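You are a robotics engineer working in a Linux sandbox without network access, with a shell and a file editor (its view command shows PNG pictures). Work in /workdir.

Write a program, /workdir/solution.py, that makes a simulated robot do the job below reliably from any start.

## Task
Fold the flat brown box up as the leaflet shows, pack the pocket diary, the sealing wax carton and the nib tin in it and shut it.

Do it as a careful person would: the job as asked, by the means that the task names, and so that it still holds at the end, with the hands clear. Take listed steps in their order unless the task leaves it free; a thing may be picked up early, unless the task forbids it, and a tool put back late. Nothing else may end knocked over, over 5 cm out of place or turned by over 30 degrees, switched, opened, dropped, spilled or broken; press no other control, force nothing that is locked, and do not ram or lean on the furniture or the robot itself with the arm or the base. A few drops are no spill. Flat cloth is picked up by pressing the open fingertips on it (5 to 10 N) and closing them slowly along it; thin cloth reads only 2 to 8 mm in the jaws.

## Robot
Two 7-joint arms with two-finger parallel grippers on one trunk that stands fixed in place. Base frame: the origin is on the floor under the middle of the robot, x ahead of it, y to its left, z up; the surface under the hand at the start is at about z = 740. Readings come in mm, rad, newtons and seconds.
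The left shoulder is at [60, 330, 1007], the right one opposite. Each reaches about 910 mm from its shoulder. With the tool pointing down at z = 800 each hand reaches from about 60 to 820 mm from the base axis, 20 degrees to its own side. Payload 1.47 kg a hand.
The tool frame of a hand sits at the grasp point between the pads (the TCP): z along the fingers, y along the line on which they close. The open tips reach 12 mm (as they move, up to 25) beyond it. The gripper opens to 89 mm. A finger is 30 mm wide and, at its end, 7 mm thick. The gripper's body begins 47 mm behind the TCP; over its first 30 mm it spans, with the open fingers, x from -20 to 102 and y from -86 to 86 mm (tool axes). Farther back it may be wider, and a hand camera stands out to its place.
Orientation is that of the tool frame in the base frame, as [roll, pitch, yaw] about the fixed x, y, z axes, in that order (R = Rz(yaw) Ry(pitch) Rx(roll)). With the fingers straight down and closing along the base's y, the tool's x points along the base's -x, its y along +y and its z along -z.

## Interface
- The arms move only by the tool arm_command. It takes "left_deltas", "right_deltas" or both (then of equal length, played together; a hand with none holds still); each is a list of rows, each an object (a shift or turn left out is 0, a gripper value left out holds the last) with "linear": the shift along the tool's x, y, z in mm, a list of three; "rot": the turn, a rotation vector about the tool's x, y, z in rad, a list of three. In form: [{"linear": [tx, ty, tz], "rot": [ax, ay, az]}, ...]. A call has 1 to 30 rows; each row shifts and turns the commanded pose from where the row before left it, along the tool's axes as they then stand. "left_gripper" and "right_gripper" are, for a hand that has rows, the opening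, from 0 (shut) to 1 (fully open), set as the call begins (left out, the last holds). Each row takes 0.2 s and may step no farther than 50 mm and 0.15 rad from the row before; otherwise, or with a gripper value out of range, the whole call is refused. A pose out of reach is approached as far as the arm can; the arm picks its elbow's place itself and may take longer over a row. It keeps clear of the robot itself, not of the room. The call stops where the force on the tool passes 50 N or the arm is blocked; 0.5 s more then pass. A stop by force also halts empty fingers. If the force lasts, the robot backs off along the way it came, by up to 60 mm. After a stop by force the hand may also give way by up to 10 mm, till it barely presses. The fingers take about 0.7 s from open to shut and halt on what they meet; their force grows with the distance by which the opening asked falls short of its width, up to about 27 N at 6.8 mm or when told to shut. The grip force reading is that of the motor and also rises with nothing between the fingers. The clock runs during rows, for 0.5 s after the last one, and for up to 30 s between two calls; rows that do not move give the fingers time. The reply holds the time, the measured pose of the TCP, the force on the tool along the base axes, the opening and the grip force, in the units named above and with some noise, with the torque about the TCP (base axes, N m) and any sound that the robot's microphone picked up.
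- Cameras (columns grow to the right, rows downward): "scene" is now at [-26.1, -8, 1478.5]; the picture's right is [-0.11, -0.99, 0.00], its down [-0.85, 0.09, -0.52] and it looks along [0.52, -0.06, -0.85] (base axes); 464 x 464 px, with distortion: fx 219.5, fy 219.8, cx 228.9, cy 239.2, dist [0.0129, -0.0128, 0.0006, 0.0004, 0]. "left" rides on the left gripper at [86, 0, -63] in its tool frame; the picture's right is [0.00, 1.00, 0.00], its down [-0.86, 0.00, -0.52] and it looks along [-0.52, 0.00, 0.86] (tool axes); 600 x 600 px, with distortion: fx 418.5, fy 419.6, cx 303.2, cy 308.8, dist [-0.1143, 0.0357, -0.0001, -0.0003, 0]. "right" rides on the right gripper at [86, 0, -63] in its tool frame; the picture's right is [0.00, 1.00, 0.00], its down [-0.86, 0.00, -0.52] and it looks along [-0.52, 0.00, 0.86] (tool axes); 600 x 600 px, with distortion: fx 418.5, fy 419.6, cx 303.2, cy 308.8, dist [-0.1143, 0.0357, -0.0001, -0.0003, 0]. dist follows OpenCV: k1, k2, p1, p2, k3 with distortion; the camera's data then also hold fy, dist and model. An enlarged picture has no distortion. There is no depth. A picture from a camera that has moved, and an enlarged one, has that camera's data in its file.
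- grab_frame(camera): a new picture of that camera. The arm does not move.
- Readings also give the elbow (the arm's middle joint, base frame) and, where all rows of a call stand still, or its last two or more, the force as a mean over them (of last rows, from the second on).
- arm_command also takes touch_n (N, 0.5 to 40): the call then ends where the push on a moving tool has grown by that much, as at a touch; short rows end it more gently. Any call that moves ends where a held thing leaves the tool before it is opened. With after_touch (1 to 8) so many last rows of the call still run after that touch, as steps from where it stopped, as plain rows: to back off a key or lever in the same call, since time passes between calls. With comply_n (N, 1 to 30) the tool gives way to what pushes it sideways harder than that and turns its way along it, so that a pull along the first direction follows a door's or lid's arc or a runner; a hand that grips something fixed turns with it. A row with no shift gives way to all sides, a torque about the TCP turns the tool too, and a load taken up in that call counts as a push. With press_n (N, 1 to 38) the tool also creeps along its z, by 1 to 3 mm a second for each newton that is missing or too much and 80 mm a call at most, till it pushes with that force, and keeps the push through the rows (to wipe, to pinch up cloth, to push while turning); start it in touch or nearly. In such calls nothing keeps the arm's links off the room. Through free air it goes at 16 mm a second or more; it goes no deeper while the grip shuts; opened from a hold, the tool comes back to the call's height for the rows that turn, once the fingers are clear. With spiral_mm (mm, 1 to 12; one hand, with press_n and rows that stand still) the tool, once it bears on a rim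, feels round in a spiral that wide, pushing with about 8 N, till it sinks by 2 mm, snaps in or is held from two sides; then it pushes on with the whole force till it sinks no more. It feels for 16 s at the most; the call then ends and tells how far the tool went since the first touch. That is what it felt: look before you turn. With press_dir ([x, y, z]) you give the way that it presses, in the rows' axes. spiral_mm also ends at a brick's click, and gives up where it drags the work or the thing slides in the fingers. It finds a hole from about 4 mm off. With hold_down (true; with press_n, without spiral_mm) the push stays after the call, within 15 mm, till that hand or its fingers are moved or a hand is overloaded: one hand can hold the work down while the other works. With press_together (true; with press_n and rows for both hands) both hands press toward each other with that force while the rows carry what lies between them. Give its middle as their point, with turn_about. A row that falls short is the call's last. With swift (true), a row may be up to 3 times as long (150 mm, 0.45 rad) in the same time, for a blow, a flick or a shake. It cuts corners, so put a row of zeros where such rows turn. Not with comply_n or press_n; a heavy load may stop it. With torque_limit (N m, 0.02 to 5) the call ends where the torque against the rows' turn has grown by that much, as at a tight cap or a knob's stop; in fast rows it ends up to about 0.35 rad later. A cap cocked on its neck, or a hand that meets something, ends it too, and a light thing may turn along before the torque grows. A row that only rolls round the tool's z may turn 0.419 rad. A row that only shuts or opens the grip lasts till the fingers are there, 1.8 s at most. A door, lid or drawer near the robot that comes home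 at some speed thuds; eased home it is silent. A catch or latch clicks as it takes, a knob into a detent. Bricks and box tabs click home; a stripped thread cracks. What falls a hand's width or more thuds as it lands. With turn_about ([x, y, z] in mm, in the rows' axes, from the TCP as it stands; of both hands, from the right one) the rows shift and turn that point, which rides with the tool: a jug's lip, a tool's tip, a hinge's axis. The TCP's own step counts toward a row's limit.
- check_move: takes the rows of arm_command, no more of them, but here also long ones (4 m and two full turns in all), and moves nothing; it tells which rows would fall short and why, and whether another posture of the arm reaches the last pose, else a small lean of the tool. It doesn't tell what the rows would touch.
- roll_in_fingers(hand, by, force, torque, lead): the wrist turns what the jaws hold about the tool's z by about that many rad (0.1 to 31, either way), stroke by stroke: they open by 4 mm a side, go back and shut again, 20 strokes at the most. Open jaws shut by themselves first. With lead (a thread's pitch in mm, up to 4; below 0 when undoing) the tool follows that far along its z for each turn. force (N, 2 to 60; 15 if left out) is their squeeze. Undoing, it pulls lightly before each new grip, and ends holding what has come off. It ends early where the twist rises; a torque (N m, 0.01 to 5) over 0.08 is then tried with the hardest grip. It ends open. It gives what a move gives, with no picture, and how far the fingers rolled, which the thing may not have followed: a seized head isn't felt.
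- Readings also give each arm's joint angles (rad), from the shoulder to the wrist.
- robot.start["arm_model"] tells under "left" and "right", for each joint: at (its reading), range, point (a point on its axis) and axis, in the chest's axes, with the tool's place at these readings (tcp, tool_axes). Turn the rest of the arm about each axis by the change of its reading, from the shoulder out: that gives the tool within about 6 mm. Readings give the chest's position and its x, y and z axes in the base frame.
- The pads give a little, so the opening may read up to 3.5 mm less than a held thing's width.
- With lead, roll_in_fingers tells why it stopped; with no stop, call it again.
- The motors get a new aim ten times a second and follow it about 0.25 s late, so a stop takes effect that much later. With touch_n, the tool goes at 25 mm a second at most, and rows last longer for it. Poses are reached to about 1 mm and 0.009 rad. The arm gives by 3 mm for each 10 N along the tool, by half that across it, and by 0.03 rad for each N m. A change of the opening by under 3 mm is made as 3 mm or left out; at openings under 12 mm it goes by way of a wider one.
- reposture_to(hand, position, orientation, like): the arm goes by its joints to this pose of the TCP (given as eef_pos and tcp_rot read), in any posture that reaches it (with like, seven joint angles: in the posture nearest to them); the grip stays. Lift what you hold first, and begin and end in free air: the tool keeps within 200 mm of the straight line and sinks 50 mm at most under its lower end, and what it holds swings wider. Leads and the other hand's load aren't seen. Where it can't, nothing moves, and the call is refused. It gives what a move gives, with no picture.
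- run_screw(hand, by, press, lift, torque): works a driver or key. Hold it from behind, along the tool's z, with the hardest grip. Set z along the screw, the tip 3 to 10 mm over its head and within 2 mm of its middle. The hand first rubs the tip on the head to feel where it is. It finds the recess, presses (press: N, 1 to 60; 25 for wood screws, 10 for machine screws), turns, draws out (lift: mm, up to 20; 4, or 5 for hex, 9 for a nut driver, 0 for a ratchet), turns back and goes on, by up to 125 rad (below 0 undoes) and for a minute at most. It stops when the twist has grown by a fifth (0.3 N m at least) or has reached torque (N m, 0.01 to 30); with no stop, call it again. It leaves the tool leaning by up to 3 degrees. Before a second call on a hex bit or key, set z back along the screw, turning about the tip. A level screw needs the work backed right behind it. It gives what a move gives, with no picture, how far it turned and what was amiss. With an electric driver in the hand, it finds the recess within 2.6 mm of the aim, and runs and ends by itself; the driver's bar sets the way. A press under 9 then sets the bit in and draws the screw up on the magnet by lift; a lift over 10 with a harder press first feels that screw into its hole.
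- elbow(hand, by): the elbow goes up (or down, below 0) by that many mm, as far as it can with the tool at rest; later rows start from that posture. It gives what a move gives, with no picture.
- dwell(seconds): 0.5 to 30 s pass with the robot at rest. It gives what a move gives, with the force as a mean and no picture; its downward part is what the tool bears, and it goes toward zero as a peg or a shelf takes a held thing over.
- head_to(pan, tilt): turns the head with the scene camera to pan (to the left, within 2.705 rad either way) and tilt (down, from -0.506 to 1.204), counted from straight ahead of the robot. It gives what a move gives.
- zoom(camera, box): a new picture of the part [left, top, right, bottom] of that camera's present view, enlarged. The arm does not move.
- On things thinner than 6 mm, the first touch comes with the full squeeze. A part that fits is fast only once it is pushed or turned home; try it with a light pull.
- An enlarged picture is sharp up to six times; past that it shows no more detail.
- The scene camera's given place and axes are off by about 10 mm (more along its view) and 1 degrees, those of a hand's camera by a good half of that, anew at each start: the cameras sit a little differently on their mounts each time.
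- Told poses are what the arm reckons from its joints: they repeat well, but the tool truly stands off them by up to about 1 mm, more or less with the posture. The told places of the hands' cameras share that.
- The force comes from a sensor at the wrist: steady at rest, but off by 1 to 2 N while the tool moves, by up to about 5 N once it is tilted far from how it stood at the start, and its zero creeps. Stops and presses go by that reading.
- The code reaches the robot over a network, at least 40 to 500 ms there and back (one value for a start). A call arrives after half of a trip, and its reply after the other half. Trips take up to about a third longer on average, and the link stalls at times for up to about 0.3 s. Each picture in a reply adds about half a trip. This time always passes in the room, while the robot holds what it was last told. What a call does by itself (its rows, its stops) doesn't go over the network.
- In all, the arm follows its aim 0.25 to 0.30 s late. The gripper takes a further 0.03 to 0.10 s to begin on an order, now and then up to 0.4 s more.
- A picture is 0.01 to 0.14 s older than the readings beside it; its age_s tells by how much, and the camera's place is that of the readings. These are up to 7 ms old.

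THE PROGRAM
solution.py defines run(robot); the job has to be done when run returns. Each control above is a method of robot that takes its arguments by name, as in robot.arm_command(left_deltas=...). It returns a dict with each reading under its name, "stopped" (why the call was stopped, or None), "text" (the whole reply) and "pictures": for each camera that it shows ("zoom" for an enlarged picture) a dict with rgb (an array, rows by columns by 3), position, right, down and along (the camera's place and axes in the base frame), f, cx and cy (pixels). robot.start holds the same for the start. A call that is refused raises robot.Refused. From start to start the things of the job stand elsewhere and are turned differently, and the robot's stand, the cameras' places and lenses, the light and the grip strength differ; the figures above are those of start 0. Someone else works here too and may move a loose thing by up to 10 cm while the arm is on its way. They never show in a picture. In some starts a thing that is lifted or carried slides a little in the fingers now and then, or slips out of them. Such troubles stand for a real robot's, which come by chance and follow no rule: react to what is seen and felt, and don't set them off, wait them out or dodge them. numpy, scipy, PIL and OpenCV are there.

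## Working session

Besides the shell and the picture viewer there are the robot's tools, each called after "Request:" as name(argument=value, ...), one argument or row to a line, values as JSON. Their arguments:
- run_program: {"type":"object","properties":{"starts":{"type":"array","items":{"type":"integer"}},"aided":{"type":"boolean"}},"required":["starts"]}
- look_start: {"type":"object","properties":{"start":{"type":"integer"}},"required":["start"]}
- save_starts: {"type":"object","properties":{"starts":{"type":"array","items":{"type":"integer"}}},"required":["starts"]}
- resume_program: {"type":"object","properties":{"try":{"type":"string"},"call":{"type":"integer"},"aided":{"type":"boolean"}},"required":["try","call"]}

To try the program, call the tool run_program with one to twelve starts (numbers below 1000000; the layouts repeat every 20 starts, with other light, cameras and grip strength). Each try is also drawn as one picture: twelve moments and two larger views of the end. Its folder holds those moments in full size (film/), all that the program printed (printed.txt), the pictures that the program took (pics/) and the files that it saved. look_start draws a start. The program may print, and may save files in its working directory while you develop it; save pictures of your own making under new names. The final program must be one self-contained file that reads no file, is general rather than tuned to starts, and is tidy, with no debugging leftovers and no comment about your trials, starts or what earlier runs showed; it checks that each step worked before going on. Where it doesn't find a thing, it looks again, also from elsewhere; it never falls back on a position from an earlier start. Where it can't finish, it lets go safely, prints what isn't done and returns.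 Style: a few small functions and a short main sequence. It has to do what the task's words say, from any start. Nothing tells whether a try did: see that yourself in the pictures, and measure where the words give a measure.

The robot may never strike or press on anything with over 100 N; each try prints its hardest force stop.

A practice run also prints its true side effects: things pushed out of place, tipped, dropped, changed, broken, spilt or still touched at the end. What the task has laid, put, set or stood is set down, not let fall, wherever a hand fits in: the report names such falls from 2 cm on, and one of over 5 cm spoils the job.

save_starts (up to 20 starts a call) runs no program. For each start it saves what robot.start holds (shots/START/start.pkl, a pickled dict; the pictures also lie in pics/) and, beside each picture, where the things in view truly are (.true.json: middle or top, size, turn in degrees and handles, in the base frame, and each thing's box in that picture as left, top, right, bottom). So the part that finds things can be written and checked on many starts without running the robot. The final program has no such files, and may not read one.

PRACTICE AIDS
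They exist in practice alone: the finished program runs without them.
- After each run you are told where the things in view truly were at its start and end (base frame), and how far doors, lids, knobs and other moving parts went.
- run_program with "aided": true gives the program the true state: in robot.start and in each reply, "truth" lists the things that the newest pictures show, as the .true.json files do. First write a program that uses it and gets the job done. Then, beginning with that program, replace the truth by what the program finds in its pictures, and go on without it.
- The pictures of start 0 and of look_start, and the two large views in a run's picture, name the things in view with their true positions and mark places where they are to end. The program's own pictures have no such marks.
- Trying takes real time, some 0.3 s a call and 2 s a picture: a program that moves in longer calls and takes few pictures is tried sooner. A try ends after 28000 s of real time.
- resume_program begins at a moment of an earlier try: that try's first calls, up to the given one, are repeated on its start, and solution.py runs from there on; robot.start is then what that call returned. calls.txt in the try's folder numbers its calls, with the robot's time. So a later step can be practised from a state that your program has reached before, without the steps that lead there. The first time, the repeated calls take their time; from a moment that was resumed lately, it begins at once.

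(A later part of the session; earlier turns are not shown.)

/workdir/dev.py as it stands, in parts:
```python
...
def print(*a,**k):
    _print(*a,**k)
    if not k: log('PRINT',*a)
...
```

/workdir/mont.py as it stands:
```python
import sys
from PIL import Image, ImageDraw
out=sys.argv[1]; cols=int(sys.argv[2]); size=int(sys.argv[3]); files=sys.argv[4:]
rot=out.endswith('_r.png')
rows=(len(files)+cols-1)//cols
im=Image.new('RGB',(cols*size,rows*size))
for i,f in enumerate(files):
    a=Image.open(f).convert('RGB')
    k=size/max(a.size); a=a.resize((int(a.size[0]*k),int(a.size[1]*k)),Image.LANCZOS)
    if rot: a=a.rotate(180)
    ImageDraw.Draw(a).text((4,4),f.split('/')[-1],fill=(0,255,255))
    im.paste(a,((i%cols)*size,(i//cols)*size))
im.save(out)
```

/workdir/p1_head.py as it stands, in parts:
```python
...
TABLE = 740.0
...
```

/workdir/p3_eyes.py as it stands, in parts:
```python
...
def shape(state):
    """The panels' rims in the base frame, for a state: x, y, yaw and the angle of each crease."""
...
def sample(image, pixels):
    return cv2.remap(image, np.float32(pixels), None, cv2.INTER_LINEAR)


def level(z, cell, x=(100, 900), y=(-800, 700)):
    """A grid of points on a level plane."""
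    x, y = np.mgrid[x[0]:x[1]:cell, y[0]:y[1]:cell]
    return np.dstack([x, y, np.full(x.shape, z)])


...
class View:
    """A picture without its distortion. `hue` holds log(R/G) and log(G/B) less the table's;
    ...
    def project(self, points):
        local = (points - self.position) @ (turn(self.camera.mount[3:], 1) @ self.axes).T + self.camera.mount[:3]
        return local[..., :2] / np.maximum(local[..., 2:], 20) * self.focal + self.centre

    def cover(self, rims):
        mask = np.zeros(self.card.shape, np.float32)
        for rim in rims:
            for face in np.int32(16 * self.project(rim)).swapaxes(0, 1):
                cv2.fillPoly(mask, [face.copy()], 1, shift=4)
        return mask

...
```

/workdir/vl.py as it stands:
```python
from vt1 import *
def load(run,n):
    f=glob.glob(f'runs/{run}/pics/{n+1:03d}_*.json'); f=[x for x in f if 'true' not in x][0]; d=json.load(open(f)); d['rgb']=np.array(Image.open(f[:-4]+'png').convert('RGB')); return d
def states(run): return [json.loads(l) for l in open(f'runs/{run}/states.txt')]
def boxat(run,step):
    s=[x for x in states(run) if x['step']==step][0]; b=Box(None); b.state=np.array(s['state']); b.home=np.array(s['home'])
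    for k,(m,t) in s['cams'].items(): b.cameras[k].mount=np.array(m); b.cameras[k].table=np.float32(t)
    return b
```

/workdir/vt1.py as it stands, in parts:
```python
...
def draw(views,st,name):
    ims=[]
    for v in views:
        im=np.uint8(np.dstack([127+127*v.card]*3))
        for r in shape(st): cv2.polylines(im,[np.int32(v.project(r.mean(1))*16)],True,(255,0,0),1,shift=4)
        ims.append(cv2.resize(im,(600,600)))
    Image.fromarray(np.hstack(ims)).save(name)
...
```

```bash
cd /workdir && for r in runs/04[124]_*; do echo -n "${r:5} "; grep -A30 "STEP 10" $r/log.txt | grep -m1 "^LOOK" | sed 's/.*err\[[^]]*\]//' | tr '\n' ' '; grep -A30 "STEP 9" $r/log.txt | grep -m1 "^LOOK" | sed 's/.*err//'|tr '\n' ' '; grep -A40 "STEP 6" $r/log.txt | grep -m1 "^LOOK" | sed 's/.*err\[[^]]*\]//' | tr '\n' ' '; grep -A30 "STEP 9" $r/log.txt | grep -m1 "crease_back:66[34] L\|crease_back:651 L" | sed 's/.*F\[/F[/; s/w[0-9].*//' | tr '\n' ' ';  grep -A30 "STEP 9" $r/log.txt | grep "hold_down" | tail -1| sed 's/.*R\[/R[/; s/w[0-9].*//' | tr '\n' ' '; echo; done; sed -n '/STEP 9/,/^LOOK/p' runs/044_start32/log.txt | cut -c1-200
```

```text
041_start21  B=35/35 L=3/4 [-1.7  0.5  0.5] B=20/21  Ebn=79/85 Ebf=78/78 F[5.5 4.9 0.8] 
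041_start23  B=32/32 L=6/7 [ 0.3 -0.4 -0.1] B=15/16  Ebn=79 Ebf=79/79 F[ 3.5  1.6 -3.6] 
041_start25  B=31/30 L=9/11 [-0.5 -2.1  0.4] B=14/15  Ebn=79/80 Ebf=78/78 F[ 3.6  2.3 -3.2] 
041_start27  B=33/33 L=4/3 [-0.7 -2.   0.4] B=18/18  Ebn=79 Ebf=79/79 F[ 2.6  2.9 -1.6] 
041_start30  B=36/36 L=-0/-0 [ 1.3 -1.1 -0.4] B=16/18  Ebn=80/78 Ebf=81/81 F[ 2.7  1.6 -5.2] 
041_start33  B=34/34 L=5/4 [0.7 0.3 0.1] B=16/18  F[-0.9  2.7 -0.8] 
041_start34  B=35/36 L=0/-0 [-0.8 -0.5 -0.6] B=20/21  Ebn=79/84 Ebf=80/79 F[2.2 4.3 0. ] 
041_start38  B=32/32 L=8/8 [-0.1 -0.4 -0.3] B=14/15  Ebn=81/81 Ebf=80/78 F[ 3.5  1.4 -4.4] 
042_start22  B=31/28 L=9/12 [-1.9 -0.6  0.7] B=20/18  Ebn=85/81 Ebf=78/77 F[ 0.9  2.8 -3.2] R[  11.  -110.3   10.7]F[-7.7 -2.7 20.3] 
042_start24  B=36/36 L=0/-0 [ 0.6 -0.   0.1] B=17/18  Ebn=79 Ebf=81/81 F[ 2.   3.8 -0.4] R[  12.7 -111.5   11.2]F[-5.3 -2.7 19.4] 
042_start28  B=35/34 L=3/3 [-1.  -0.5 -0.2] B=19/20  Ebn=79/83 Ebf=79/79 F[ 1.4  2.7 -3. ] R[  12.7 -111.1   10.8]F[-4.8 -0.9 20. ] 
042_start29  B=35/35 L=3/3 [-0.5 -1.2 -0.3] B=18/19  Ebn=82/81 Ebf=80/79 F[ 0.9  3.8 -1.2] R[  12.7 -110.3   10.7]F[-5.  -0.9 21. ] 
042_start31  B=35/35 L=-0/-0 [ 1.2 -2.5 -0.2] B=18/19  Ebn=79/80 Ebf=80/80 F[-0.   3.  -2.7] R[   9.9 -109.4   11.1]F[-4.5 -2.2 19.6] 
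042_start32 
042_start35  B=35/36 L=1/-0 [-1.5  0.3  0.4] B=19/20  Ebn=79/83 Ebf=80/80 F[3.4 2.2 0.2] R[  11.5 -110.    10.8]F[-4.8 -0.3 21.7] 
042_start36  B=36/36 L=0/-0 [-1.3 -0.1  0.1] B=20/20  Ebn=79/84 Ebf=79/79 F[1.6 5.8 1.9] R[  12.  -110.3   10.8]F[-5.4 -3.2 22.1] 
042_start38  B=33/34 L=5/4 [-0.3 -0.7  0.4] B=16/17  Ebn=80/80 Ebf=80/79 F[ 2.5  2.3 -4.5] R[  12.6 -110.5   10.9]F[-7.3 -2.  20.2] 
042_start6  B=35/36 L=1/-0 [-0.7  1.2  0.3] B=19/20  Ebn=79/82 Ebf=81/81 F[ 0.5  4.1 -0.1] R[  12.4 -109.5   11. ]F[-5.4 -2.6 20.2] 
044_start32  B=22/19 L=19/22 [-0.8 -1.3 -0.4] B=20/16  Ebn=83/82 Ebf=76/75 F[-4.3 15.6 17.4] R[  12.2 -110.6   10.8]F[-7.5 -1.6 20.3] 
044_start40  B=34/36 L=2/-0 [-0.2  1.9 -0.2] B=19/20  Ebn=79 Ebf=83/83 F[1.1 4.6 3. ] R[  12.4 -109.3   10.9]F[-4.3 -2.  20.2] 
044_start41  B=27/23 L=14/18 [-1.5 -2.4  0.3] B=20/17  Ebn=81/80 Ebf=77/76 F[-2.4 13.8 18.4] R[  12.  -110.9   10.9]F[-6.3 -2.2 21.1] 
044_start43  B=36/36 L=0/-0 [ 1.   0.6 -0.7] B=19/20  Ebn=84 Ebf=82/81 F[-2.7  7.2  2.7] R[  11.9 -108.8   11.2]F[-6.4 -2.2 20.9] 
044_start44  B=29/27 L=10/13 [-0.6 -1.8 -0.1] B=17/17  Ebn=81 Ebf=78/77 F[ 0.1  4.6 -2. ] R[  11.9 -111.2   10.8]F[-4.6 -0.9 19.4] 
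044_start45 
044_start46  B=36/36 L=-0/-0 [-0.   1.2  0.2] B=19/20  Ebn=79/81 Ebf=82/81 F[-0.6  5.5  3.2] R[  11.7 -109.3   11.2]F[-5.3 -2.2 19.7] 
044_start47  B=26/25 L=14/15 [-1.7 -1.7  0.8] B=18/15  Ebn=80 Ebf=78/77 F[ 0.7  3.3 -2.4] R[  12.6 -110.3   11.2]F[-5.9 -1.4 21.1] 
044_start49  B=35/35 L=2/2 [-0.5 -0.1  0. ] B=18/19  Ebn=82/80 Ebf=80/79 F[-0.8  5.5  1.2] R[  12.3 -109.    10.7]F[-5.6 -2.  20.6] 
044_start57 
044_start59  Ebn=79/83 Ebf=79/79 
044_start60  B=34/35 L=1/-0 [0.2 0.1 0.3] B=19/20  Ebn=79 Ebf=80/80 F[-0.5  2.2 -1.2] R[  12.8 -109.2   11.1]F[-6.2 -0.7 19.5] 
STEP 9 crease_back() c281
  crease_back:661 L[-91.   -1.1  95.5]F[0.2 0.2 0.2]w39.9 R[  11.4 -110.5   81.7]F[-0.8  0.7 -0.5]w0.0
  check c285 t494 [ 466.2 -149.1    5.4] err[-0.8 -1.1  0.4]
  hold_down:499 R[  12.  -110.3   24.3]F[-0.7 -0.  -1. ]w0.0
  hold_down:499 R[  12.1 -110.6   11.7]F[-0.5  0.7 -0.1]w0.0
  hold_down:499 R[  12.2 -110.6   10.8]F[-7.5 -1.6 20.3]w0.0
  check c291 t500 [ 466.2 -149.1    5.4] err[-0.8 -1.1  0.4]
  take_side:587 L[-91.2  -0.8  25.4]F[-0.1  0.1  0.4]w39.9
  take_side:588 L[-91.3  -0.5  25. ]F[-0.2  0.3  0.3]w3.0
  check c296 t505 [ 466.2 -149.1    5.4] err[-0.8 -1.1  0.4]
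  crease_back:664 L[-91.4 -64.3 109.5]F[-4.3 15.6 17.4]w3.0 ERR[-0.2  3.4 13.2  1.   0.3 -0.1]
  crease_back:666 L[-89.2 -19.4  64.3]F[ 3.2 -4.4 -7.5]w3.0
  crease_back:667 R[  11.5 -125.8   22. ]F[-0.3  0.6 -0.7]w0.0
  crease_back:667 R[   7.7 -160.1  140.9]F[-0.4  0.3 -0.7]w0.0
  crease_back:668 L[-91.5  -1.8  27.2]F[-0.6  0.1  0.2]w2.7 ERR[ 0.2 -1.8  3.2  0.1 -0.2 -0. ]
  leave_side:593 L[-91.3  -1.4  25.9]F[-0.3  0.1  0.3]w44.8
  leave_side:594 L[-91.2  -1.3  96.4]F[-0.2  0.1  0.4]w44.8
  park:188 R[   7.7 -160.1  140.6]F[-0.6  0.6 -1.1]w0.0 L[-90.3  -1.3 142.4]F[-0.2 -0.2  0.5]w44.8
  park:190 R[  70.3 -125.7  265.7]F[-0.8  0.5 -0.9]w0.0 L[ 52.4 158.7 250.4]F[-0.3 -0.2  0.2]w0.0
  repose right [-1.26, 0.515, 1.621, 1.791, -0.426, 1.37, 0.171] -> [-1.093, 0.518, 1.564, 1.66, -0.522, 1.491, 0.518] None
  repose left [0.85, 0.939, -1.026, 0.759, -2.19, -1.653, 3.06] -> [-0.424, 0.56, 1.292, 1.475, -0.539, 1.508, 0.86] None
LOOK c311 t539 [ 466.2 -150.3    5.6] err[-0.8 -1.3 -0.4] B=20/16
```

```bash
cd /workdir && sed -n '/STEP 7/,/STEP 9/p' runs/044_start59/log.txt | cut -c1-210 | head -75
```

```text
STEP 7 crease_front() c203
  crease_front:609 L[ -0.1 106.9  73.4]F[0.  0.5 0.7]w0.0 R[ 91.8 -33.4  92.1]F[0.3 0.1 0.3]w50.0
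  check c207 t326 [ 410.7 -149.1    0.1] err[-2.3  0.9  0.1]
  hold_down:499 L[ -0. 107.  15.]F[-0.2  0.6  0.4]w0.0
  hold_down:499 L[  0.7 106.7   4.4]F[-0.1  0.4  1.4]w0.0
  hold_down:499 L[  0.9 106.1   2.7]F[-3.3  7.3 19.8]w0.0
  check c213 t332 [ 410.7 -149.1    0.1] err[-2.3  0.9  0.1]
  take_side:587 R[ 91.7 -33.6  21.8]F[0.7 0.5 0.4]w50.0
  take_side:588 R[ 92.6 -34.5  22.4]F[ 3.3 -0.5 -0.1]w2.8
  check c218 t335 [ 410.7 -149.1    0.1] err[-2.3  1.9  1.1]
  crease_front:612 R[ 91.3 -11.6  76.5]F[-0.3  1.1 -0.2]w0.0 stopped in row 8 (right hand): the held thing left the tool; the commanded pose is now the measured one
PRINT Letting go and looking again: what was held has slipped out of the fingers
  let_go:180 R[ 91.6 -11.7  76.3]F[ 0.   0.3 -1. ]w15.9
  let_go:184 L[  0.5 134.9 119.3]F[0.3 0.7 0.4]w0.0
  let_go:184 R[ 91.7 -11.6 206.1]F[-0.1 -0.2 -0.5]w15.9
  park:188 R[ 91.6 -11.6 205.9]F[-0.1 -0.2 -0.3]w15.9 L[  0.4 134.9 139.6]F[0.5 0.9 0.4]w0.0
  park:190 R[ 149.8 -111.5  289.7]F[-0.5 -0.1 -0.6]w0.0 L[129.7 208.4 279.1]F[-0.4  0.2  0.1]w0.0
LOOK c227 t349 [ 410.1 -148.9   -0.4] err[-1.9  0.1  0.6] F=1/0
  crease_front:609 L[  0.1 107.9  73.4]F[0.1 0.6 0.3]w0.0 R[ 90.6 -34.1  92.1]F[ 0.2  0.5 -0.3]w50.4
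  check c231 t354 [ 410.1 -148.9   -0.4] err[-1.9  0.1  0.6]
  hold_down:499 L[  0.3 107.2  15.2]F[0.1 0.8 0.8]w0.0
  hold_down:499 L[  1.2 107.4   4.2]F[-0.2  1.   1.3]w0.0
  hold_down:499 L[  1.2 107.3   2.9]F[-3.7  8.1 20.2]w0.0
  check c237 t359 [ 410.1 -148.9   -0.4] err[-1.9  1.1  0.6]
  take_side:587 R[ 90.1 -33.8  23.1]F[0.7 0.  0. ]w50.4
  take_side:588 R[ 92.1 -35.6  22.7]F[ 3.1 -1.2  0. ]w3.2
  check c242 t362 [ 410.1 -148.9   -0.4] err[-0.9  2.1  0.6]
  crease_front:612 R[ 91.8  21.3 111.9]F[ 1.9 -2.9 -4.7]w3.2
  crease_front:614 R[ 91.5 -25.1  60.1]F[ 0.9 -3.3 -2.3]w3.2
  crease_front:615 L[  0.6 107.7  14.5]F[0.1 1.  0.1]w0.0
  crease_front:615 L[  1.5 108.3  53.4]F[0.4 0.8 0. ]w0.0
  crease_front:616 R[ 91.  -34.6  24.7]F[0.5 0.  0.3]w2.8
  leave_side:593 R[ 90.8 -34.4  23.7]F[0.8 0.1 0.4]w44.8
  leave_side:594 R[ 91.1 -35.2  93.8]F[ 0.3  0.1 -0.1]w44.8
  park:188 R[ 90.5 -34.6 141.5]F[0.3 0.  0.4]w44.8 L[  0.6 108.2 140. ]F[ 0.2  0.4 -0.2]w0.0
  park:190 R[ 150.7 -109.5  291.9]F[-0.3 -0.1 -0.3]w0.0 L[128.9 210.2 279.2]F[-0.2  0.4 -0.1]w0.0
LOOK c255 t385 [ 406.6 -151.3    0.2] err[-2.4  0.7  0.2] F=19/19
STEP 8 roll_front() c255
  roll_front:630 R[ 91.2 -34.8  91.7]F[0.3 0.5 0.1]w50.4
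  check c259 t389 [ 406.6 -151.3    0.2] err[-2.4  0.7  0.2]
  take_side:587 R[ 90.6 -34.6  21.6]F[0.4 0.2 0.3]w50.4
  take_side:588 R[ 90.4 -34.9  21.8]F[0.1 0.4 0.8]w3.2
  check c264 t393 [ 406.6 -151.3    0.2] err[1.6 1.7 0.2]
LOOK c267 t393 [ 403.1 -151.2    0.8] err[-1.9  1.8  0.8] Sf=89/89
  roll_front:633 L[ -0.5 202.1  76.3]F[-0.2  0.7  0.1]w0.0
  check c271 t396 [ 403.1 -151.2    0.8] err[-1.9  1.8  0.8]
  roll_front:634 L[  0.8 201.9   6. ]F[0.5 1.  0.1]w0.0
  roll_front:635 L[  0.6 110.2  71.8]F[-0.3  0.4  0.3]w0.0
  roll_front:636 L[ 0.6 59.  41.9]F[-0.5 -0.1  0. ]w0.0
  roll_front:639 L[-0.4 66.4 44.1]F[-0.6 -0.2  0.1]w14.0
  roll_front:639 L[ 0.2 71.2 44.1]F[-0.4  0.   0. ]w24.0
  roll_front:639 L[ 0.3 76.1 45.5]F[-0.7  0.3 -0.1]w34.0
  roll_front:639 L[ 0.4 81.3 45.1]F[-0.3 -0.1 -0.2]w44.0
  roll_front:639 L[-0.3 86.2 44.8]F[-0.2  0.  -0.2]w54.0
  roll_front:641 L[ 0.1 86.1 31.4]F[-0.5  0.1  0.2]w54.0
  roll_front:641 L[-0.  83.6 26. ]F[-0.4  0.2  0. ]w46.0
  roll_front:641 L[-0.  82.4 21.8]F[-0.3  0.7 -0.1]w38.0
  roll_front:641 L[-0.3 85.  13.3]F[-0.1  0.5  0.2]w34.8
  roll_front:641 L[ 0.6 83.6  7.3]F[-0.7  0.4  0.1]w32.0
  roll_front:641 L[-0.3 85.6  6.3]F[-0.6  0.5 -0.1]w28.8
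  roll_front:644 L[ 0.2 91.5  4.6]F[-0.4  0.3  0.3]w0.0
PRINT Letting go and looking again: the rolled front wall is 0.0 mm thick
  let_go:180 R[ 93.7 -36.   21.7]F[ 0.4 -0.2 -0.4]w18.8
  let_go:184 L[  0.2  91.2 134.1]F[-0.6  0.7 -0.3]w0.0
  let_go:184 R[ 93.9 -70.8 144.5]F[ 0.5 -0.1  0.3]w18.8
  park:188 R[ 93.9 -70.9 144.3]F[ 0.6 -0.1  0.2]w18.8 L[ -0.   91.3 139.7]F[-0.3  0.3 -0.3]w0.0
  park:190 R[ 154.9 -111.9  289.8]F[ 0.2 -0.  -0.9]w0.0 L[139.7 209.5 279.6]F[-0.7  0.7  0. ]w0.0
  repose left [-0.3, 0.417, 1.04, 1.492, -0.363, 1.44, 0.752] -> [-0.429, 0.557, 1.29, 1.48, -0.532, 1.499, 0.852] None
LOOK c296 t438 [ 403.  -152.     0.8] err[-2.   1.   0.8] F=17/19 T=-6/0 I=11/0 Sn=80 Sf=86/86 Efn=77/81 Eff=89/74
  roll_front:630 R[ 91.  -36.1  90.8]F[ 0.4 -0.  -0.6]w50.0
  check c300 t443 [ 403.  -152.     0.8] err[-2.   1.   0.8]
  take_side:587 R[ 91.6 -36.4  21.2]F[0.6 0.1 0.1]w50.0
  take_side:588 R[ 91.2 -36.5  21.3]F[0.6 0.2 1. ]w3.2
  check c305 t447 [ 403.  -152.     0.8] err[ 1.   2.  -0.2]
LOOK c308 t447 [ 400.  -151.6    1.5] err[-2.   2.4  0.5] Sf=89/89
```

```bash
cd /workdir && sed -n '/STEP 7/,/STEP 9/p' runs/044_start40/log.txt | cut -c1-210 | sed -n '19,40p;48,62p'; echo ======; grep -B14 -A10 "PRINT Letting" runs/044_start60/log.txt | cut -c1-230; grep "^STEP\|PRINT" runs/044_start60/log.txt | cut -c1-60
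```

```text
  park:190 R[168.8 -91.  290.8]F[0.1 0.1 0.1]w0.0 L[152.3 230.5 278.7]F[ 0.1 -0.  -0.3]w0.0
LOOK c230 t453 [ 389.9 -172.3    0.6] err[-0.1  1.7 -0.4] F=19/19
STEP 8 roll_front() c230
  roll_front:630 R[ 92.2 -34.9  91.7]F[ 0.1 -0.1 -0.2]w49.9
  check c234 t459 [ 389.9 -172.3    0.6] err[-0.1  1.7 -0.4]
  take_side:587 R[ 92.2 -34.9  20.9]F[-0.3  0.3  0.1]w49.9
  take_side:588 R[ 92.  -34.9  21.4]F[-0.2  0.   0.6]w2.8
  check c239 t465 [ 389.9 -172.3    0.6] err[-0.1  2.7 -0.4]
LOOK c242 t465 [ 389.  -172.7    1.1] err[-1.   2.3  0.1] Sf=90/90
  roll_front:633 L[  0.1 201.   77.2]F[-0.  -0.1 -0.1]w0.0
  check c246 t471 [ 389.  -172.7    1.1] err[-1.   2.3  0.1]
  roll_front:634 L[  1.5 200.9   6.5]F[ 0.2 -0.  -0.1]w0.0
  roll_front:635 L[  0.9 109.9  72.5]F[ 0.3 -0.1 -0.2]w0.0
  roll_front:636 L[ 0.5 59.2 41.9]F[ 0.3  0.1 -0.1]w0.0
  roll_front:639 L[ 0.6 65.6 44. ]F[0.1 0.1 0. ]w13.9
  roll_front:639 L[ 0.9 70.1 44.9]F[ 0.1 -0.2 -0.2]w23.9
  roll_front:639 L[ 0.8 75.1 45.6]F[ 0.3 -0.1 -0.2]w34.1
  roll_front:639 L[ 0.3 80.7 45.8]F[ 0.2 -0.2 -0.2]w44.0
  roll_front:639 L[ 0.9 85.7 45.4]F[ 0.2 -0.1  0. ]w53.9
  roll_front:641 L[ 0.5 84.5 32.1]F[ 0.1 -0.1 -0.3]w53.9
  roll_front:641 L[ 0.2 83.2 27.3]F[ 0.2 -0.  -0.2]w45.9
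  roll_front:641 L[ 0.4 81.5 22.4]F[ 0.   0.  -0.1]w38.1
  let_go:184 R[ 92.  -69.4 144.6]F[ 0.2 -0.1  0.2]w18.9
  park:188 R[ 91.9 -69.3 144.4]F[ 0.1 -0.  -0.1]w18.9 L[ -0.   90.9 140.1]F[ 0.3 -0.  -0.2]w0.0
  park:190 R[169.7 -90.8 290. ]F[ 0.1  0.2 -0.3]w0.0 L[155.8 229.2 279.7]F[ 0.2 -0.1 -0.1]w0.0
  repose left [-0.307, 0.415, 1.044, 1.494, -0.358, 1.433, 0.744] -> [-0.422, 0.562, 1.29, 1.473, -0.541, 1.508, 0.855] None
LOOK c271 t525 [ 390.2 -172.2    0.8] err[ 0.2  1.8 -0.2] F=19/19 T=-6/12 I=22/1 Sn=82 Sf=85/83 Efn=79 Eff=89/80
  roll_front:630 R[ 90.3 -34.6  91.5]F[-0.  -0.5  0.2]w49.6
  check c275 t532 [ 390.2 -172.2    0.8] err[ 0.2  1.8 -0.2]
  take_side:587 R[ 90.6 -34.6  21.8]F[-0.  -0.1  0. ]w49.6
  take_side:588 R[ 90.3 -34.7  22.2]F[-0.5 -0.4  0.3]w2.8
  check c280 t538 [ 390.2 -172.2    0.8] err[ 1.2  2.8 -0.2]
LOOK c283 t538 [ 388.2 -172.3    1. ] err[-0.8  2.7  0. ] Sf=89/89
  roll_front:633 L[ -1.  200.5  76.7]F[-0.2  0.  -0.3]w0.0
  check c287 t544 [ 388.2 -172.3    1. ] err[-0.8  2.7  0. ]
  roll_front:634 L[ -0.2 199.5   6.6]F[-0.  -0.2 -0.1]w0.0
  roll_front:635 L[ -0.  108.2  72.9]F[0.1 1.7 1.3]w0.0
======
  park:190 R[159.5 -88.8 289.5]F[-0.1  0.   0.4]w0.0 L[144.5 232.  280.2]F[-0.6 -0.9  0.3]w0.0
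  repose right [-0.37, 0.103, 0.539, 1.684, -0.056, 1.374, 0.183] -> [-1.094, 0.517, 1.564, 1.66, -0.52, 1.491, 0.513] None
LOOK c203 t356 [ 398.9 -175.     1. ] err[-0.1 -0.   0. ] Ebn=79 Ebf=80/80
STEP 7 crease_front() c203
  crease_front:609 L[  0.1 108.   73. ]F[-0.3 -0.3  0.2]w0.0 R[ 90.9 -33.7  92. ]F[-0.5  0.9  0.5]w49.9
  check c207 t361 [ 398.9 -175.     1. ] err[-0.1 -0.   0. ]
  hold_down:499 L[  0.3 109.3  14.9]F[-0.  -0.5 -0.1]w0.0
  hold_down:499 L[  1.  108.5   4.1]F[-0.6 -0.3  0.8]w0.0
  hold_down:499 L[  1.3 108.1   3. ]F[-3.5  5.3 19.3]w0.0
  check c213 t368 [ 398.9 -175.     1. ] err[-0.1  2.   0. ]
  take_side:587 R[ 90.8 -33.2  22.7]F[-1.1  0.4  0.4]w49.9
  take_side:588 R[ 91.  -33.4  22.2]F[1.4 0.8 0.4]w2.9
  check c218 t372 [ 398.9 -175.     1. ] err[-0.1  2.   0. ]
  crease_front:612 R[90.1 -6.9 83.7]F[-0.6  0.7  0. ]w0.0 stopped in row 9 (right hand): the held thing left the tool; the commanded pose is now the measured one
PRINT Letting go and looking again: what was held has slipped out of the fingers
  let_go:180 R[90.  -6.5 83.9]F[-0.2  0.2  0.2]w16.0
  let_go:184 L[  1.2 135.5 118.9]F[-0.3 -0.4  0.2]w0.0
  let_go:184 R[ 90.8  -1.9 213.3]F[-0.4  0.1 -0.2]w16.0
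  park:188 R[ 90.8  -1.6 213.7]F[-0.1  0.1  0.3]w16.0 L[  0.4 136.2 139.9]F[-0.4 -0.6  0.1]w0.0
  park:190 R[160.2 -88.3 289.7]F[-0.3  0.4  0.2]w0.0 L[144.1 232.7 279.8]F[-0.4 -0.4  0. ]w0.0
LOOK c227 t388 [ 398.3 -174.9    0.8] err[ 0.3  0.1 -0.2] F=1/0
  crease_front:609 L[ -0.5 108.9  73.2]F[-0.2 -0.5  0.1]w0.0 R[ 91.2 -33.8  92.3]F[-0.8  0.5  0.5]w50.4
  check c231 t394 [ 398.3 -174.9    0.8] err[ 0.3  0.1 -0.2]
  hold_down:499 L[ -1.  109.1  15.2]F[-0.1 -0.3  0.2]w0.0
  hold_down:499 L[ -0.4 108.9   4.4]F[ 0.3 -0.5  0.6]w0.0
STEP 0 survey() c9
STEP 1 crease_side(-1,) c46
STEP 2 crease_side(1,) c72
STEP 3 fold_side(-1,) c99
STEP 4 fold_side(1,) c121
STEP 5 fold_ears(1,) c145
STEP 6 fold_ears(-1,) c174
STEP 7 crease_front() c203
PRINT Letting go and looking again: what was held has slippe
STEP 8 roll_front() c255
STEP 9 crease_back() c304
STEP 10 raise_back() c332
STEP 11 crease_lid() c357
STEP 12 fold_wings() c400
STEP 13 pack('pocket diary',) c427
STEP 14 pack('sealing wax carton',) c454
STEP 15 pack('nib tin',) c481
STEP 16 shut_lid() c508
PRINT The box is folded, packed and shut.
```

```bash
cd /workdir && for r in runs/04[124]_*; do echo -n "${r:5} "; grep -A40 "STEP 5" $r/log.txt | grep -m1 "^LOOK" | sed 's/.*err\[[^]]*\]//' | tr '\n' ' '; grep -A50 "STEP 7" $r/log.txt | grep "^LOOK.* F=" | tail -1 | sed 's/.*err\[[^]]*\]//' | cut -c1-9| tr '\n' ' '; grep -A30 "STEP 8" $r/log.txt | grep -m1 "^LOOK" | sed 's/.*err//'|tr '\n' ' '; grep -A12 "STEP 8" $r/log.txt | grep "roll_front.* L" | sed -n '3,4p' | sed 's/.*L\[/L[/; s/w[0-9].*//' | tr '\n' ' '; echo; done
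```

```text
041_start21  Efn=78/85 Eff=73/76  F=18/18 [-1.8  1.  -0.1] Sf=88/89 L[  1.3 108.2  75.4]F[0.6 3.  4.6] L[ 1.4 57.1 45.6]F[1.7 1.6 4. ] 
041_start23  Efn=72/80 Eff=76/79  F=17/18 [0.4 0.4 0.3] Sf=89/89 L[  0.7 110.   71.9]F[0.2 1.4 0.3] L[ 1.3 58.1 45.9]F[-0.3  2.6  6.9] 
041_start25  Efn=75/80 Eff=78/80  F=18/19 [-0.1 -2.2  0. ] Sf=89/89 L[  0.2 109.4  72.9]F[0.6 2.2 0.1] L[ 0.8 57.9 46.6]F[-0.1  3.3  6.7] 
041_start27  Efn=80 Eff=77/78  F=18/19 [ 0.1 -1.5  0.6] Sf=89/89 L[ -1.  110.2  73.1]F[-0.1  1.8  0.3] L[-0.4 59.5 46.2]F[-0.   3.6  7.9] 
041_start30  Efn=73/82 Eff=77/80  F=18/18 [ 1.6 -0.2 -0. ] Sf=90/89 L[  0.6 109.2  72.6]F[0.3 1.9 0.5] L[ 1.6 57.8 46.2]F[-0.6  3.7  7.5] 
041_start33  Efn=75 Eff=78/78  F=18/18 [ 1.1  1.1 -0.2] Sf=90/89 L[  1.2 109.8  75.9]F[-0.6  2.7  4.6] L[ 1.1 58.2 44.9]F[-0.5  1.6  3.4] 
041_start34  Efn=77/82 Eff=74/77  F=18/18 [-1.1  0.5  0.4] Sf=89/89 L[  2.4 108.7  75.9]F[0.2 2.  5.6] L[ 2.2 58.3 45.7]F[0.6 2.6 5.4] 
041_start38  Efn=76/82 Eff=76/77  F=19/19 [-0.4  0.1  0.2] Sf=89/89 L[  2.2 108.7  77.1]F[-0.6  2.9  5.3] L[ 1.8 58.2 45.5]F[1.5 2.1 2.8] 
042_start22  Efn=76/84 Eff=74/76  F=18/19 [-1.   0.   0.4] Sf=89/89 L[  0.6 110.   75.7]F[-1.9  2.7  5. ] L[-0.3 59.3 45.3]F[-1.4  2.3  4.1] 
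042_start24  Efn=71/78 Eff=78/80  F=18/18 [ 0.2 -0.4 -0.4] Sf=90/89 L[  0.5 109.4  72.4]F[0.3 1.5 0.8] L[ 1.8 57.8 45.8]F[0.1 1.2 6.3] 
042_start28  Efn=76/82 Eff=76/78  F=18/19 [-0.9 -0.1 -0. ] Sf=90/89 L[  0.2 109.9  72.9]F[0.5 1.8 0.1] L[ 0.5 58.1 46.4]F[0.4 3.1 7.7] 
042_start29  Efn=73/80 Eff=77/80  F=18/18 [-1.  -0.3 -0.7] Sf=90/89 L[ -0.5 110.7  72.2]F[ 0.1  1.5 -0.1] L[ 0.5 59.3 45.8]F[-0.4  2.4  6.6] 
042_start31  Efn=73/80 Eff=80/82  F=18/19 [ 0.8 -1.6 -0.5] Sf=90/90 L[  0.5 109.8  71.9]F[0.5 1.5 0.9] L[ 1.7 58.7 46. ]F[0.6 3.2 8.6] 
042_start32 
042_start35  Efn=77/82 Eff=76/77  F=18/19 [-1.7  1.6  0.4] Sf=88/89 L[  0.2 108.   76.3]F[0.2 2.6 5.6] L[ 0.1 57.7 46.1]F[0.8 1.4 4.5] 
042_start36  Efn=77/82 Eff=76/79  F=18/18 [-1.2  0.5 -0.2] Sf=90/89 L[  0.8 110.6  76. ]F[1.  2.6 4. ] L[-0.2 58.8 45.1]F[-0.   1.4  2.7] 
042_start38  Efn=76/82 Eff=78/79  F=19/18 [-0.7 -0.6 -0.4] 
042_start6  Efn=76/82 Eff=76/79  F=18/19 [-1.4  1.9 -0.3] Sf=90/89 L[  0.9 108.9  75. ]F[-0.   2.7  4. ] L[ 0.7 57.5 44.5]F[-0.4  1.9  3.7] 
044_start32  Efn=71/82 Eff=77/80  F=18/19 [-1.5 -0.7  0.5] Sf=89/89 L[ -0.  108.6  72.6]F[-0.   1.7  0.6] L[ 0.7 57.9 47.3]F[0.1 3.2 7.4] 
044_start40  Efn=76 Eff=78/80  F=19/19 [-1.   2.3  0.1] Sf=90/90 L[  0.9 109.9  72.5]F[ 0.3 -0.1 -0.2] L[ 0.5 59.2 41.9]F[ 0.3  0.1 -0.1] 
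044_start41  Efn=75/84 Eff=79/80  F=18/19 [-1.4 -1.5  0.3] Sf=90/90 L[ -0.3 110.1  72.4]F[-0.2  1.6  0.4] L[ 0.3 58.3 46.3]F[-0.3  2.6  6.9] 
044_start43  Efn=71/78 Eff=78/80  F=18/18 [ 1.3  0.1 -0.2] Sf=89/89 L[  0.  108.8  72.7]F[-0.1  2.6  0.4] L[ 1.3 57.1 46.3]F[-0.6  4.6  7.1] 
044_start44  Efn=78/82 Eff=76/79  F=18/18 [-0.7 -1.3  0.2] Sf=90/89 L[  0.1 109.8  72.7]F[0.6 2.2 0.7] L[ 0.7 59.  46.4]F[1.7 2.7 7.3] 
044_start45 
044_start46  Efn=75/80 Eff=77/78  F=19/19 [-0.1  0.9  0.1] Sf=90/89 L[  1.2 109.   75.7]F[1.1 2.7 5.9] L[ 0.5 57.6 45. ]F[0.5 1.8 3.8] 
044_start47  Efn=78 Eff=73/76  F=18/19 [-1.6 -0.3  0.9] Sf=89/89 L[ -0.4 110.1  72.4]F[-0.   1.7  0.4] L[-0.1 58.5 46.3]F[0.2 3.6 7.2] 
044_start49  Efn=75/82 Eff=74/78  F=18/19 [-0.2  0.4  0.2] Sf=88/89 L[  0.3 109.3  72.5]F[0.6 1.6 1.1] L[ 0.7 57.8 45.8]F[0.2 3.  7.6] 
044_start57 
044_start59  Efn=73/82 Eff=71/74  F=19/19 [-1.9  1.8  0.8] Sf=89/89 L[  0.6 110.2  71.8]F[-0.3  0.4  0.3] L[ 0.6 59.  41.9]F[-0.5 -0.1  0. ] 
044_start60  Efn=77 Eff=75/77  F=18/19 [-0.4  1.2  0.2] Sf=89/89 L[  2.1 109.9  74.3]F[-0.4  2.1  4. ] L[ 1.8 58.3 44.8]F[-0.7  1.6  4.7] 
```

```bash
cd /workdir && cat > /tmp/ag.py <<'E'
import sys; sys.path.insert(0,'/workdir')
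from vl import *
for run,c in (('044_start45',(27,28,29)),('044_start57',(26,27,28))):
    b=boxat(run,0)
    names=sorted(glob.glob(f'runs/{run}/pics/*.json'))
    k=[n for n in names if 'zoom' in n][2]; n=int(k.split('/')[-1][:3])-1
    vs=[View(load(run,n+i),b.cameras[cam]) for i,cam in enumerate(('scene','right','left'))]
    st=np.r_[{'044_start45':[420.6,-178.5,2.9],'044_start57':[475.5,-150.5,-3.8]}[run],np.zeros(14)]
    rims=shape(st)
    print(run,[(round(np.vdot(v.card,v.cover(rims))*v.grain**2),round(np.vdot(abs(v.card),v.cover(rims))*v.grain**2)) for v in vs],[c.table for c in b.cameras.values()])
    draw(vs,st,f'/tmp/{run}_c.png')
    a=np.hstack([cv2.resize(load(run,n+i)['rgb'],(600,600)) for i in range(3)])
    im=np.vstack([a,np.array(Image.open(f'/tmp/{run}_c.png'))]); Image.fromarray(cv2.resize(im,(1350,900))).save(f'/tmp/{run}_d.png')
E
python3 /tmp/ag.py
```

```text
044_start45 [(105658, 107033), (-119728, 119752), (54997, 55295)] [array([0.1, 0.2], dtype=float32), array([0.3, 0.4], dtype=float32), array([0.1, 0.2], dtype=float32)]Traceback (most recent call last):
  File "/tmp/ag.py", line 7, in <module>
    vs=[View(load(run,n+i),b.cameras[cam]) for i,cam in enumerate(('scene','right','left'))]
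             ~~~~^^^^^^^^^
  File "/workdir/vl.py", line 3, in load
    f=glob.glob(f'runs/{run}/pics/{n+1:03d}_*.json'); f=[x for x in f if 'true' not in x][0]; d=json.load(open(f)); d['rgb']=np.array(Image.open(f[:-4]+'png').convert('RGB')); return d
                                                        ~~~~~~~~~~~~~~~~~~~~~~~~~~~~~~~~~^^^
IndexError: list index out of range
```

```bash
cd /workdir && python3 mont.py /tmp/a.png 3 420 runs/044_start45/pics/008_zoom.png runs/044_start45/pics/009_right.png runs/044_start45/pics/010_left.png runs/044_start57/pics/008_zoom.png runs/044_start57/pics/009_right.png runs/044_start57/pics/010_left.png; for r in runs/04[124]_*; do echo -n "${r:5} "; head -1 $r/states.txt | python3 -c "import json,sys; d=json.load(sys.stdin); print([[round(x,2) for x in c[1]] for c in d['cams'].values()])"; done
```

```text
041_start21 [[0.08, 0.21], [0.13, 0.23], [0.09, 0.23]]
041_start23 [[0.12, 0.25], [0.09, 0.23], [0.12, 0.27]]
041_start25 [[0.11, 0.23], [0.09, 0.22], [0.11, 0.23]]
041_start27 [[0.05, 0.2], [0.12, 0.22], [0.09, 0.23]]
041_start30 [[0.1, 0.26], [0.1, 0.25], [0.05, 0.21]]
041_start33 [[0.1, 0.22], [0.17, 0.26], [0.09, 0.23]]
041_start34 [[0.1, 0.22], [0.11, 0.24], [0.06, 0.22]]
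041_start38 [[0.18, 0.27], [0.14, 0.24], [0.12, 0.24]]
042_start22 [[0.1, 0.24], [0.12, 0.25], [0.1, 0.22]]
042_start24 [[0.15, 0.24], [0.12, 0.24], [0.13, 0.21]]
042_start28 [[0.12, 0.26], [0.16, 0.28], [0.1, 0.23]]
042_start29 [[0.11, 0.24], [0.09, 0.22], [0.12, 0.25]]
042_start31 [[0.15, 0.22], [0.11, 0.21], [0.11, 0.2]]
042_start32 [[0.13, 0.26], [0.07, 0.22], [0.1, 0.23]]
042_start35 [[0.11, 0.23], [0.11, 0.24], [0.1, 0.24]]
042_start36 [[0.11, 0.25], [0.08, 0.25], [0.2, 0.29]]
042_start38 [[0.18, 0.27], [0.14, 0.24], [0.12, 0.24]]
042_start6 [[0.08, 0.24], [0.13, 0.27], [0.08, 0.25]]
044_start32 [[0.13, 0.26], [0.07, 0.23], [0.1, 0.23]]
044_start40 [[0.04, 0.17], [0.08, 0.19], [0.09, 0.19]]
044_start41 [[0.05, 0.19], [0.08, 0.23], [0.06, 0.2]]
044_start43 [[0.13, 0.24], [0.14, 0.24], [0.1, 0.21]]
044_start44 [[0.1, 0.26], [0.12, 0.26], [0.09, 0.22]]
044_start45 [[0.08, 0.23], [0.29, 0.4], [0.09, 0.23]]
044_start46 [[0.09, 0.2], [0.1, 0.2], [0.07, 0.19]]
044_start47 [[0.12, 0.27], [0.11, 0.27], [0.09, 0.22]]
044_start49 [[0.12, 0.24], [0.14, 0.24], [0.1, 0.24]]
044_start57 [[0.08, 0.23], [0.22, 0.38], [0.11, 0.24]]
044_start59 [[0.11, 0.23], [0.14, 0.23], [0.11, 0.21]]
044_start60 [[0.12, 0.22], [0.1, 0.19], [0.07, 0.2]]
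```

View /tmp/a.png

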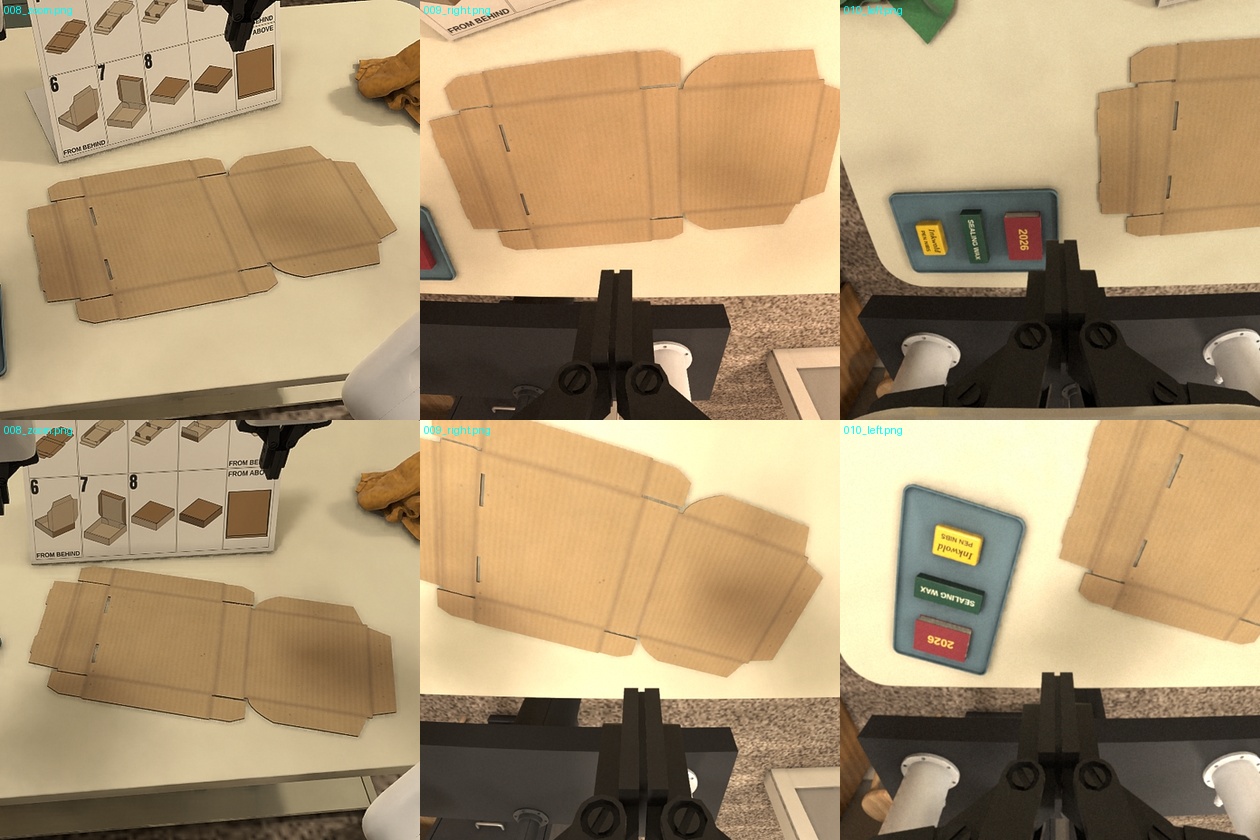

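```bash
cd /workdir && cat > /tmp/col.py <<'E'
import sys; sys.path.insert(0,'/workdir')
from vl import *
np.set_printoptions(precision=2)
rows=[]
for run in sorted(r.split('/')[1] for r in glob.glob('runs/04[124]_*')):
    b=boxat(run,0); names=sorted(glob.glob(f'runs/{run}/pics/*.json'))
    k=[n for n in names if 'zoom' in n][0]; n=int(k.split('/')[-1][:3])-1
    out=run
    for i,cam in ((-1,'scene'),(1,'right'),(2,'left')):
        c=b.cameras[cam]; c.table=np.zeros(2,np.float32); p=load(run,n+i); v=View(p,c)
        red=v.light*np.exp(v.hue[...,0])
        m=cv2.erode(v.cover(shape(b.state)),np.ones((5,5)))>0
        px=v.project(level(TABLE,5,(300,700),(-400,300)))
        L=sample(v.light,px); H=sample(v.hue,px); Rd=sample(red,px); B=sample(cv2.dilate(np.float32(m),np.ones((11,11))),px)>0
        ch=np.median(v.hue[m],0); cl=np.median(v.light[m])
        t=(~B)&(L>1.08*cl)&(Rd<250)
        th=np.median(H[t],0) if t.sum()>20 else np.full(2,np.nan)
        sat=((~B)&(Rd>=250)).sum()/max(((~B)&(L>cl)).sum(),1)
        out+=f' | card{ch} d{ch-th} R{np.percentile(red[m],90):.0f} sat{sat:.1f}'
        rows.append(np.r_[ch,th,ch-th])
    print(out)
rows=np.array(rows); print(np.nanmean(rows,0),np.nanstd(rows,0),np.nanmin(rows,0),np.nanmax(rows,0),sep='\n')
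E
python3 /tmp/col.py | cut -c5-
```

```text
start21 | card[0.23 0.38] d[0.14 0.17] R154 sat0.0 | card[0.27 0.4 ] d[0.14 0.17] R171 sat0.0 | card[0.24 0.41] d[0.14 0.17] R148 sat0.0
start23 | card[0.26 0.43] d[0.14 0.17] R195 sat0.0 | card[0.23 0.4 ] d[0.14 0.17] R193 sat0.0 | card[0.24 0.43] d[0.12 0.16] R219 sat0.4
start25 | card[0.24 0.4 ] d[0.13 0.17] R182 sat0.0 | card[0.22 0.39] d[0.13 0.17] R163 sat0.0 | card[0.25 0.41] d[0.13 0.17] R195 sat0.0
start27 | card[0.2  0.37] d[0.14 0.17] R185 sat0.0 | card[0.24 0.37] d[0.13 0.16] R215 sat0.5 | card[0.25 0.42] d[0.15 0.17] R190 sat0.0
start30 | card[0.23 0.43] d[0.13 0.17] R191 sat0.0 | card[0.23 0.42] d[0.13 0.17] R175 sat0.0 | card[0.18 0.38] d[0.12 0.16] R184 sat0.0
start33 | card[0.24 0.39] d[0.13 0.17] R189 sat0.0 | card[0.31 0.43] d[0.13 0.17] R178 sat0.0 | card[0.22 0.4 ] d[0.13 0.17] R181 sat0.0
start34 | card[0.23 0.4 ] d[0.13 0.18] R173 sat0.0 | card[0.24 0.41] d[0.13 0.17] R181 sat0.0 | card[0.2 0.4] d[0.14 0.18] R159 sat0.0
start38 | card[0.32 0.44] d[0.14 0.17] R162 sat0.0 | card[0.28 0.4 ] d[0.13 0.16] R174 sat0.0 | card[0.26 0.41] d[0.14 0.16] R158 sat0.0
start22 | card[0.24 0.41] d[0.13 0.18] R178 sat0.0 | card[0.23 0.39] d[0.12 0.16] R221 sat0.4 | card[0.23 0.38] d[0.13 0.16] R183 sat0.0
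start24 | card[0.28 0.42] d[0.13 0.18] R172 sat0.0 | card[0.24 0.41] d[0.12 0.17] R208 sat0.3 | card[0.26 0.39] d[0.13 0.17] R204 sat0.0
start28 | card[0.25 0.43] d[0.13 0.17] R197 sat0.0 | card[0.29 0.46] d[0.13 0.18] R183 sat0.0 | card[0.24 0.42] d[0.14 0.18] R179 sat0.0
start29 | card[0.25 0.41] d[0.14 0.18] R182 sat0.0 | card[0.23 0.39] d[0.14 0.17] R187 sat0.1 | card[0.27 0.43] d[0.14 0.18] R177 sat0.0
start31 | card[0.29 0.39] d[0.14 0.17] R157 sat0.0 | card[0.25 0.38] d[0.14 0.17] R176 sat0.0 | card[0.25 0.37] d[0.14 0.17] R185 sat0.0
start32 | card[0.27 0.44] d[0.14 0.17] R168 sat0.0 | card[0.2  0.39] d[0.13 0.16] R181 sat0.0 | card[0.24 0.41] d[0.14 0.17] R145 sat0.0
start35 | card[0.25 0.4 ] d[0.14 0.17] R202 sat0.0 | card[0.25 0.4 ] d[0.14 0.16] R199 sat0.0 | card[0.21 0.38] d[0.12 0.14] R227 sat0.6
start36 | card[0.24 0.42] d[0.13 0.17] R174 sat0.0 | card[0.22 0.43] d[0.13 0.17] R171 sat0.0 | card[0.34 0.46] d[0.14 0.17] R212 sat0.4
start38 | card[0.32 0.44] d[0.14 0.17] R162 sat0.0 | card[0.28 0.4 ] d[0.13 0.16] R174 sat0.0 | card[0.26 0.41] d[0.14 0.16] R158 sat0.0
start6 | card[0.22 0.41] d[0.13 0.17] R176 sat0.0 | card[0.26 0.45] d[0.14 0.18] R183 sat0.0 | card[0.23 0.42] d[0.15 0.18] R187 sat0.1
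start32 | card[0.27 0.44] d[0.14 0.17] R168 sat0.0 | card[0.2  0.39] d[0.13 0.17] R166 sat0.0 | card[0.24 0.4 ] d[0.14 0.17] R160 sat0.0
start40 | card[0.18 0.33] d[0.13 0.17] R176 sat0.0 | card[0.22 0.36] d[0.14 0.17] R152 sat0.0 | card[0.22 0.36] d[0.14 0.17] R169 sat0.0
start41 | card[0.19 0.36] d[0.13 0.17] R163 sat0.0 | card[0.22 0.4 ] d[0.14 0.17] R172 sat0.0 | card[0.2  0.37] d[0.13 0.17] R174 sat0.0
start43 | card[0.26 0.42] d[0.13 0.17] R172 sat0.0 | card[0.27 0.41] d[0.13 0.17] R196 sat0.0 | card[0.23 0.38] d[0.13 0.16] R177 sat0.0
start44 | card[0.24 0.43] d[0.13 0.18] R169 sat0.0 | card[0.25 0.44] d[0.13 0.18] R174 sat0.0 | card[0.22 0.39] d[0.13 0.17] R212 sat0.1
start45 | card[0.23 0.39] d[0.14 0.17] R195 sat0.0 | card[0.29 0.42] d[0.12 0.15] R231 sat0.7 | card[0.24 0.4 ] d[0.14 0.17] R194 sat0.0
start46 | card[0.23 0.37] d[0.14 0.17] R170 sat0.0 | card[0.24 0.38] d[0.14 0.17] R162 sat0.0 | card[0.23 0.36] d[0.15 0.18] R155 sat0.0
start47 | card[0.26 0.44] d[0.13 0.18] R181 sat0.0 | card[0.24 0.45] d[0.13 0.18] R186 sat0.0 | card[0.22 0.39] d[0.13 0.17] R197 sat0.0
start49 | card[0.25 0.41] d[0.13 0.17] R199 sat0.3 | card[0.27 0.42] d[0.13 0.17] R195 sat0.2 | card[0.25 0.42] d[0.14 0.18] R165 sat0.0
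start57 | card[0.22 0.4 ] d[0.13 0.17] R175 sat0.0 | card[0.23 0.39] d[0.12 0.13] R241 sat0.7 | card[0.22 0.38] d[0.12 0.15] R229 sat0.6
start59 | card[0.24 0.4 ] d[0.13 0.17] R189 sat0.0 | card[0.26 0.4 ] d[0.13 0.17] R205 sat0.5 | card[0.25 0.39] d[0.14 0.17] R190 sat0.0
start60 | card[0.25 0.39] d[0.13 0.17] R175 sat0.0 | card[0.24 0.36] d[0.13 0.17] R175 sat0.0 | card[0.21 0.37] d[0.13 0.17] R175 sat0.0
4 0.4  0.11 0.23 0.13 0.17]
3 0.02 0.03 0.02 0.01 0.01]
8 0.33 0.04 0.17 0.12 0.13]
4 0.46 0.2  0.29 0.15 0.18]
```

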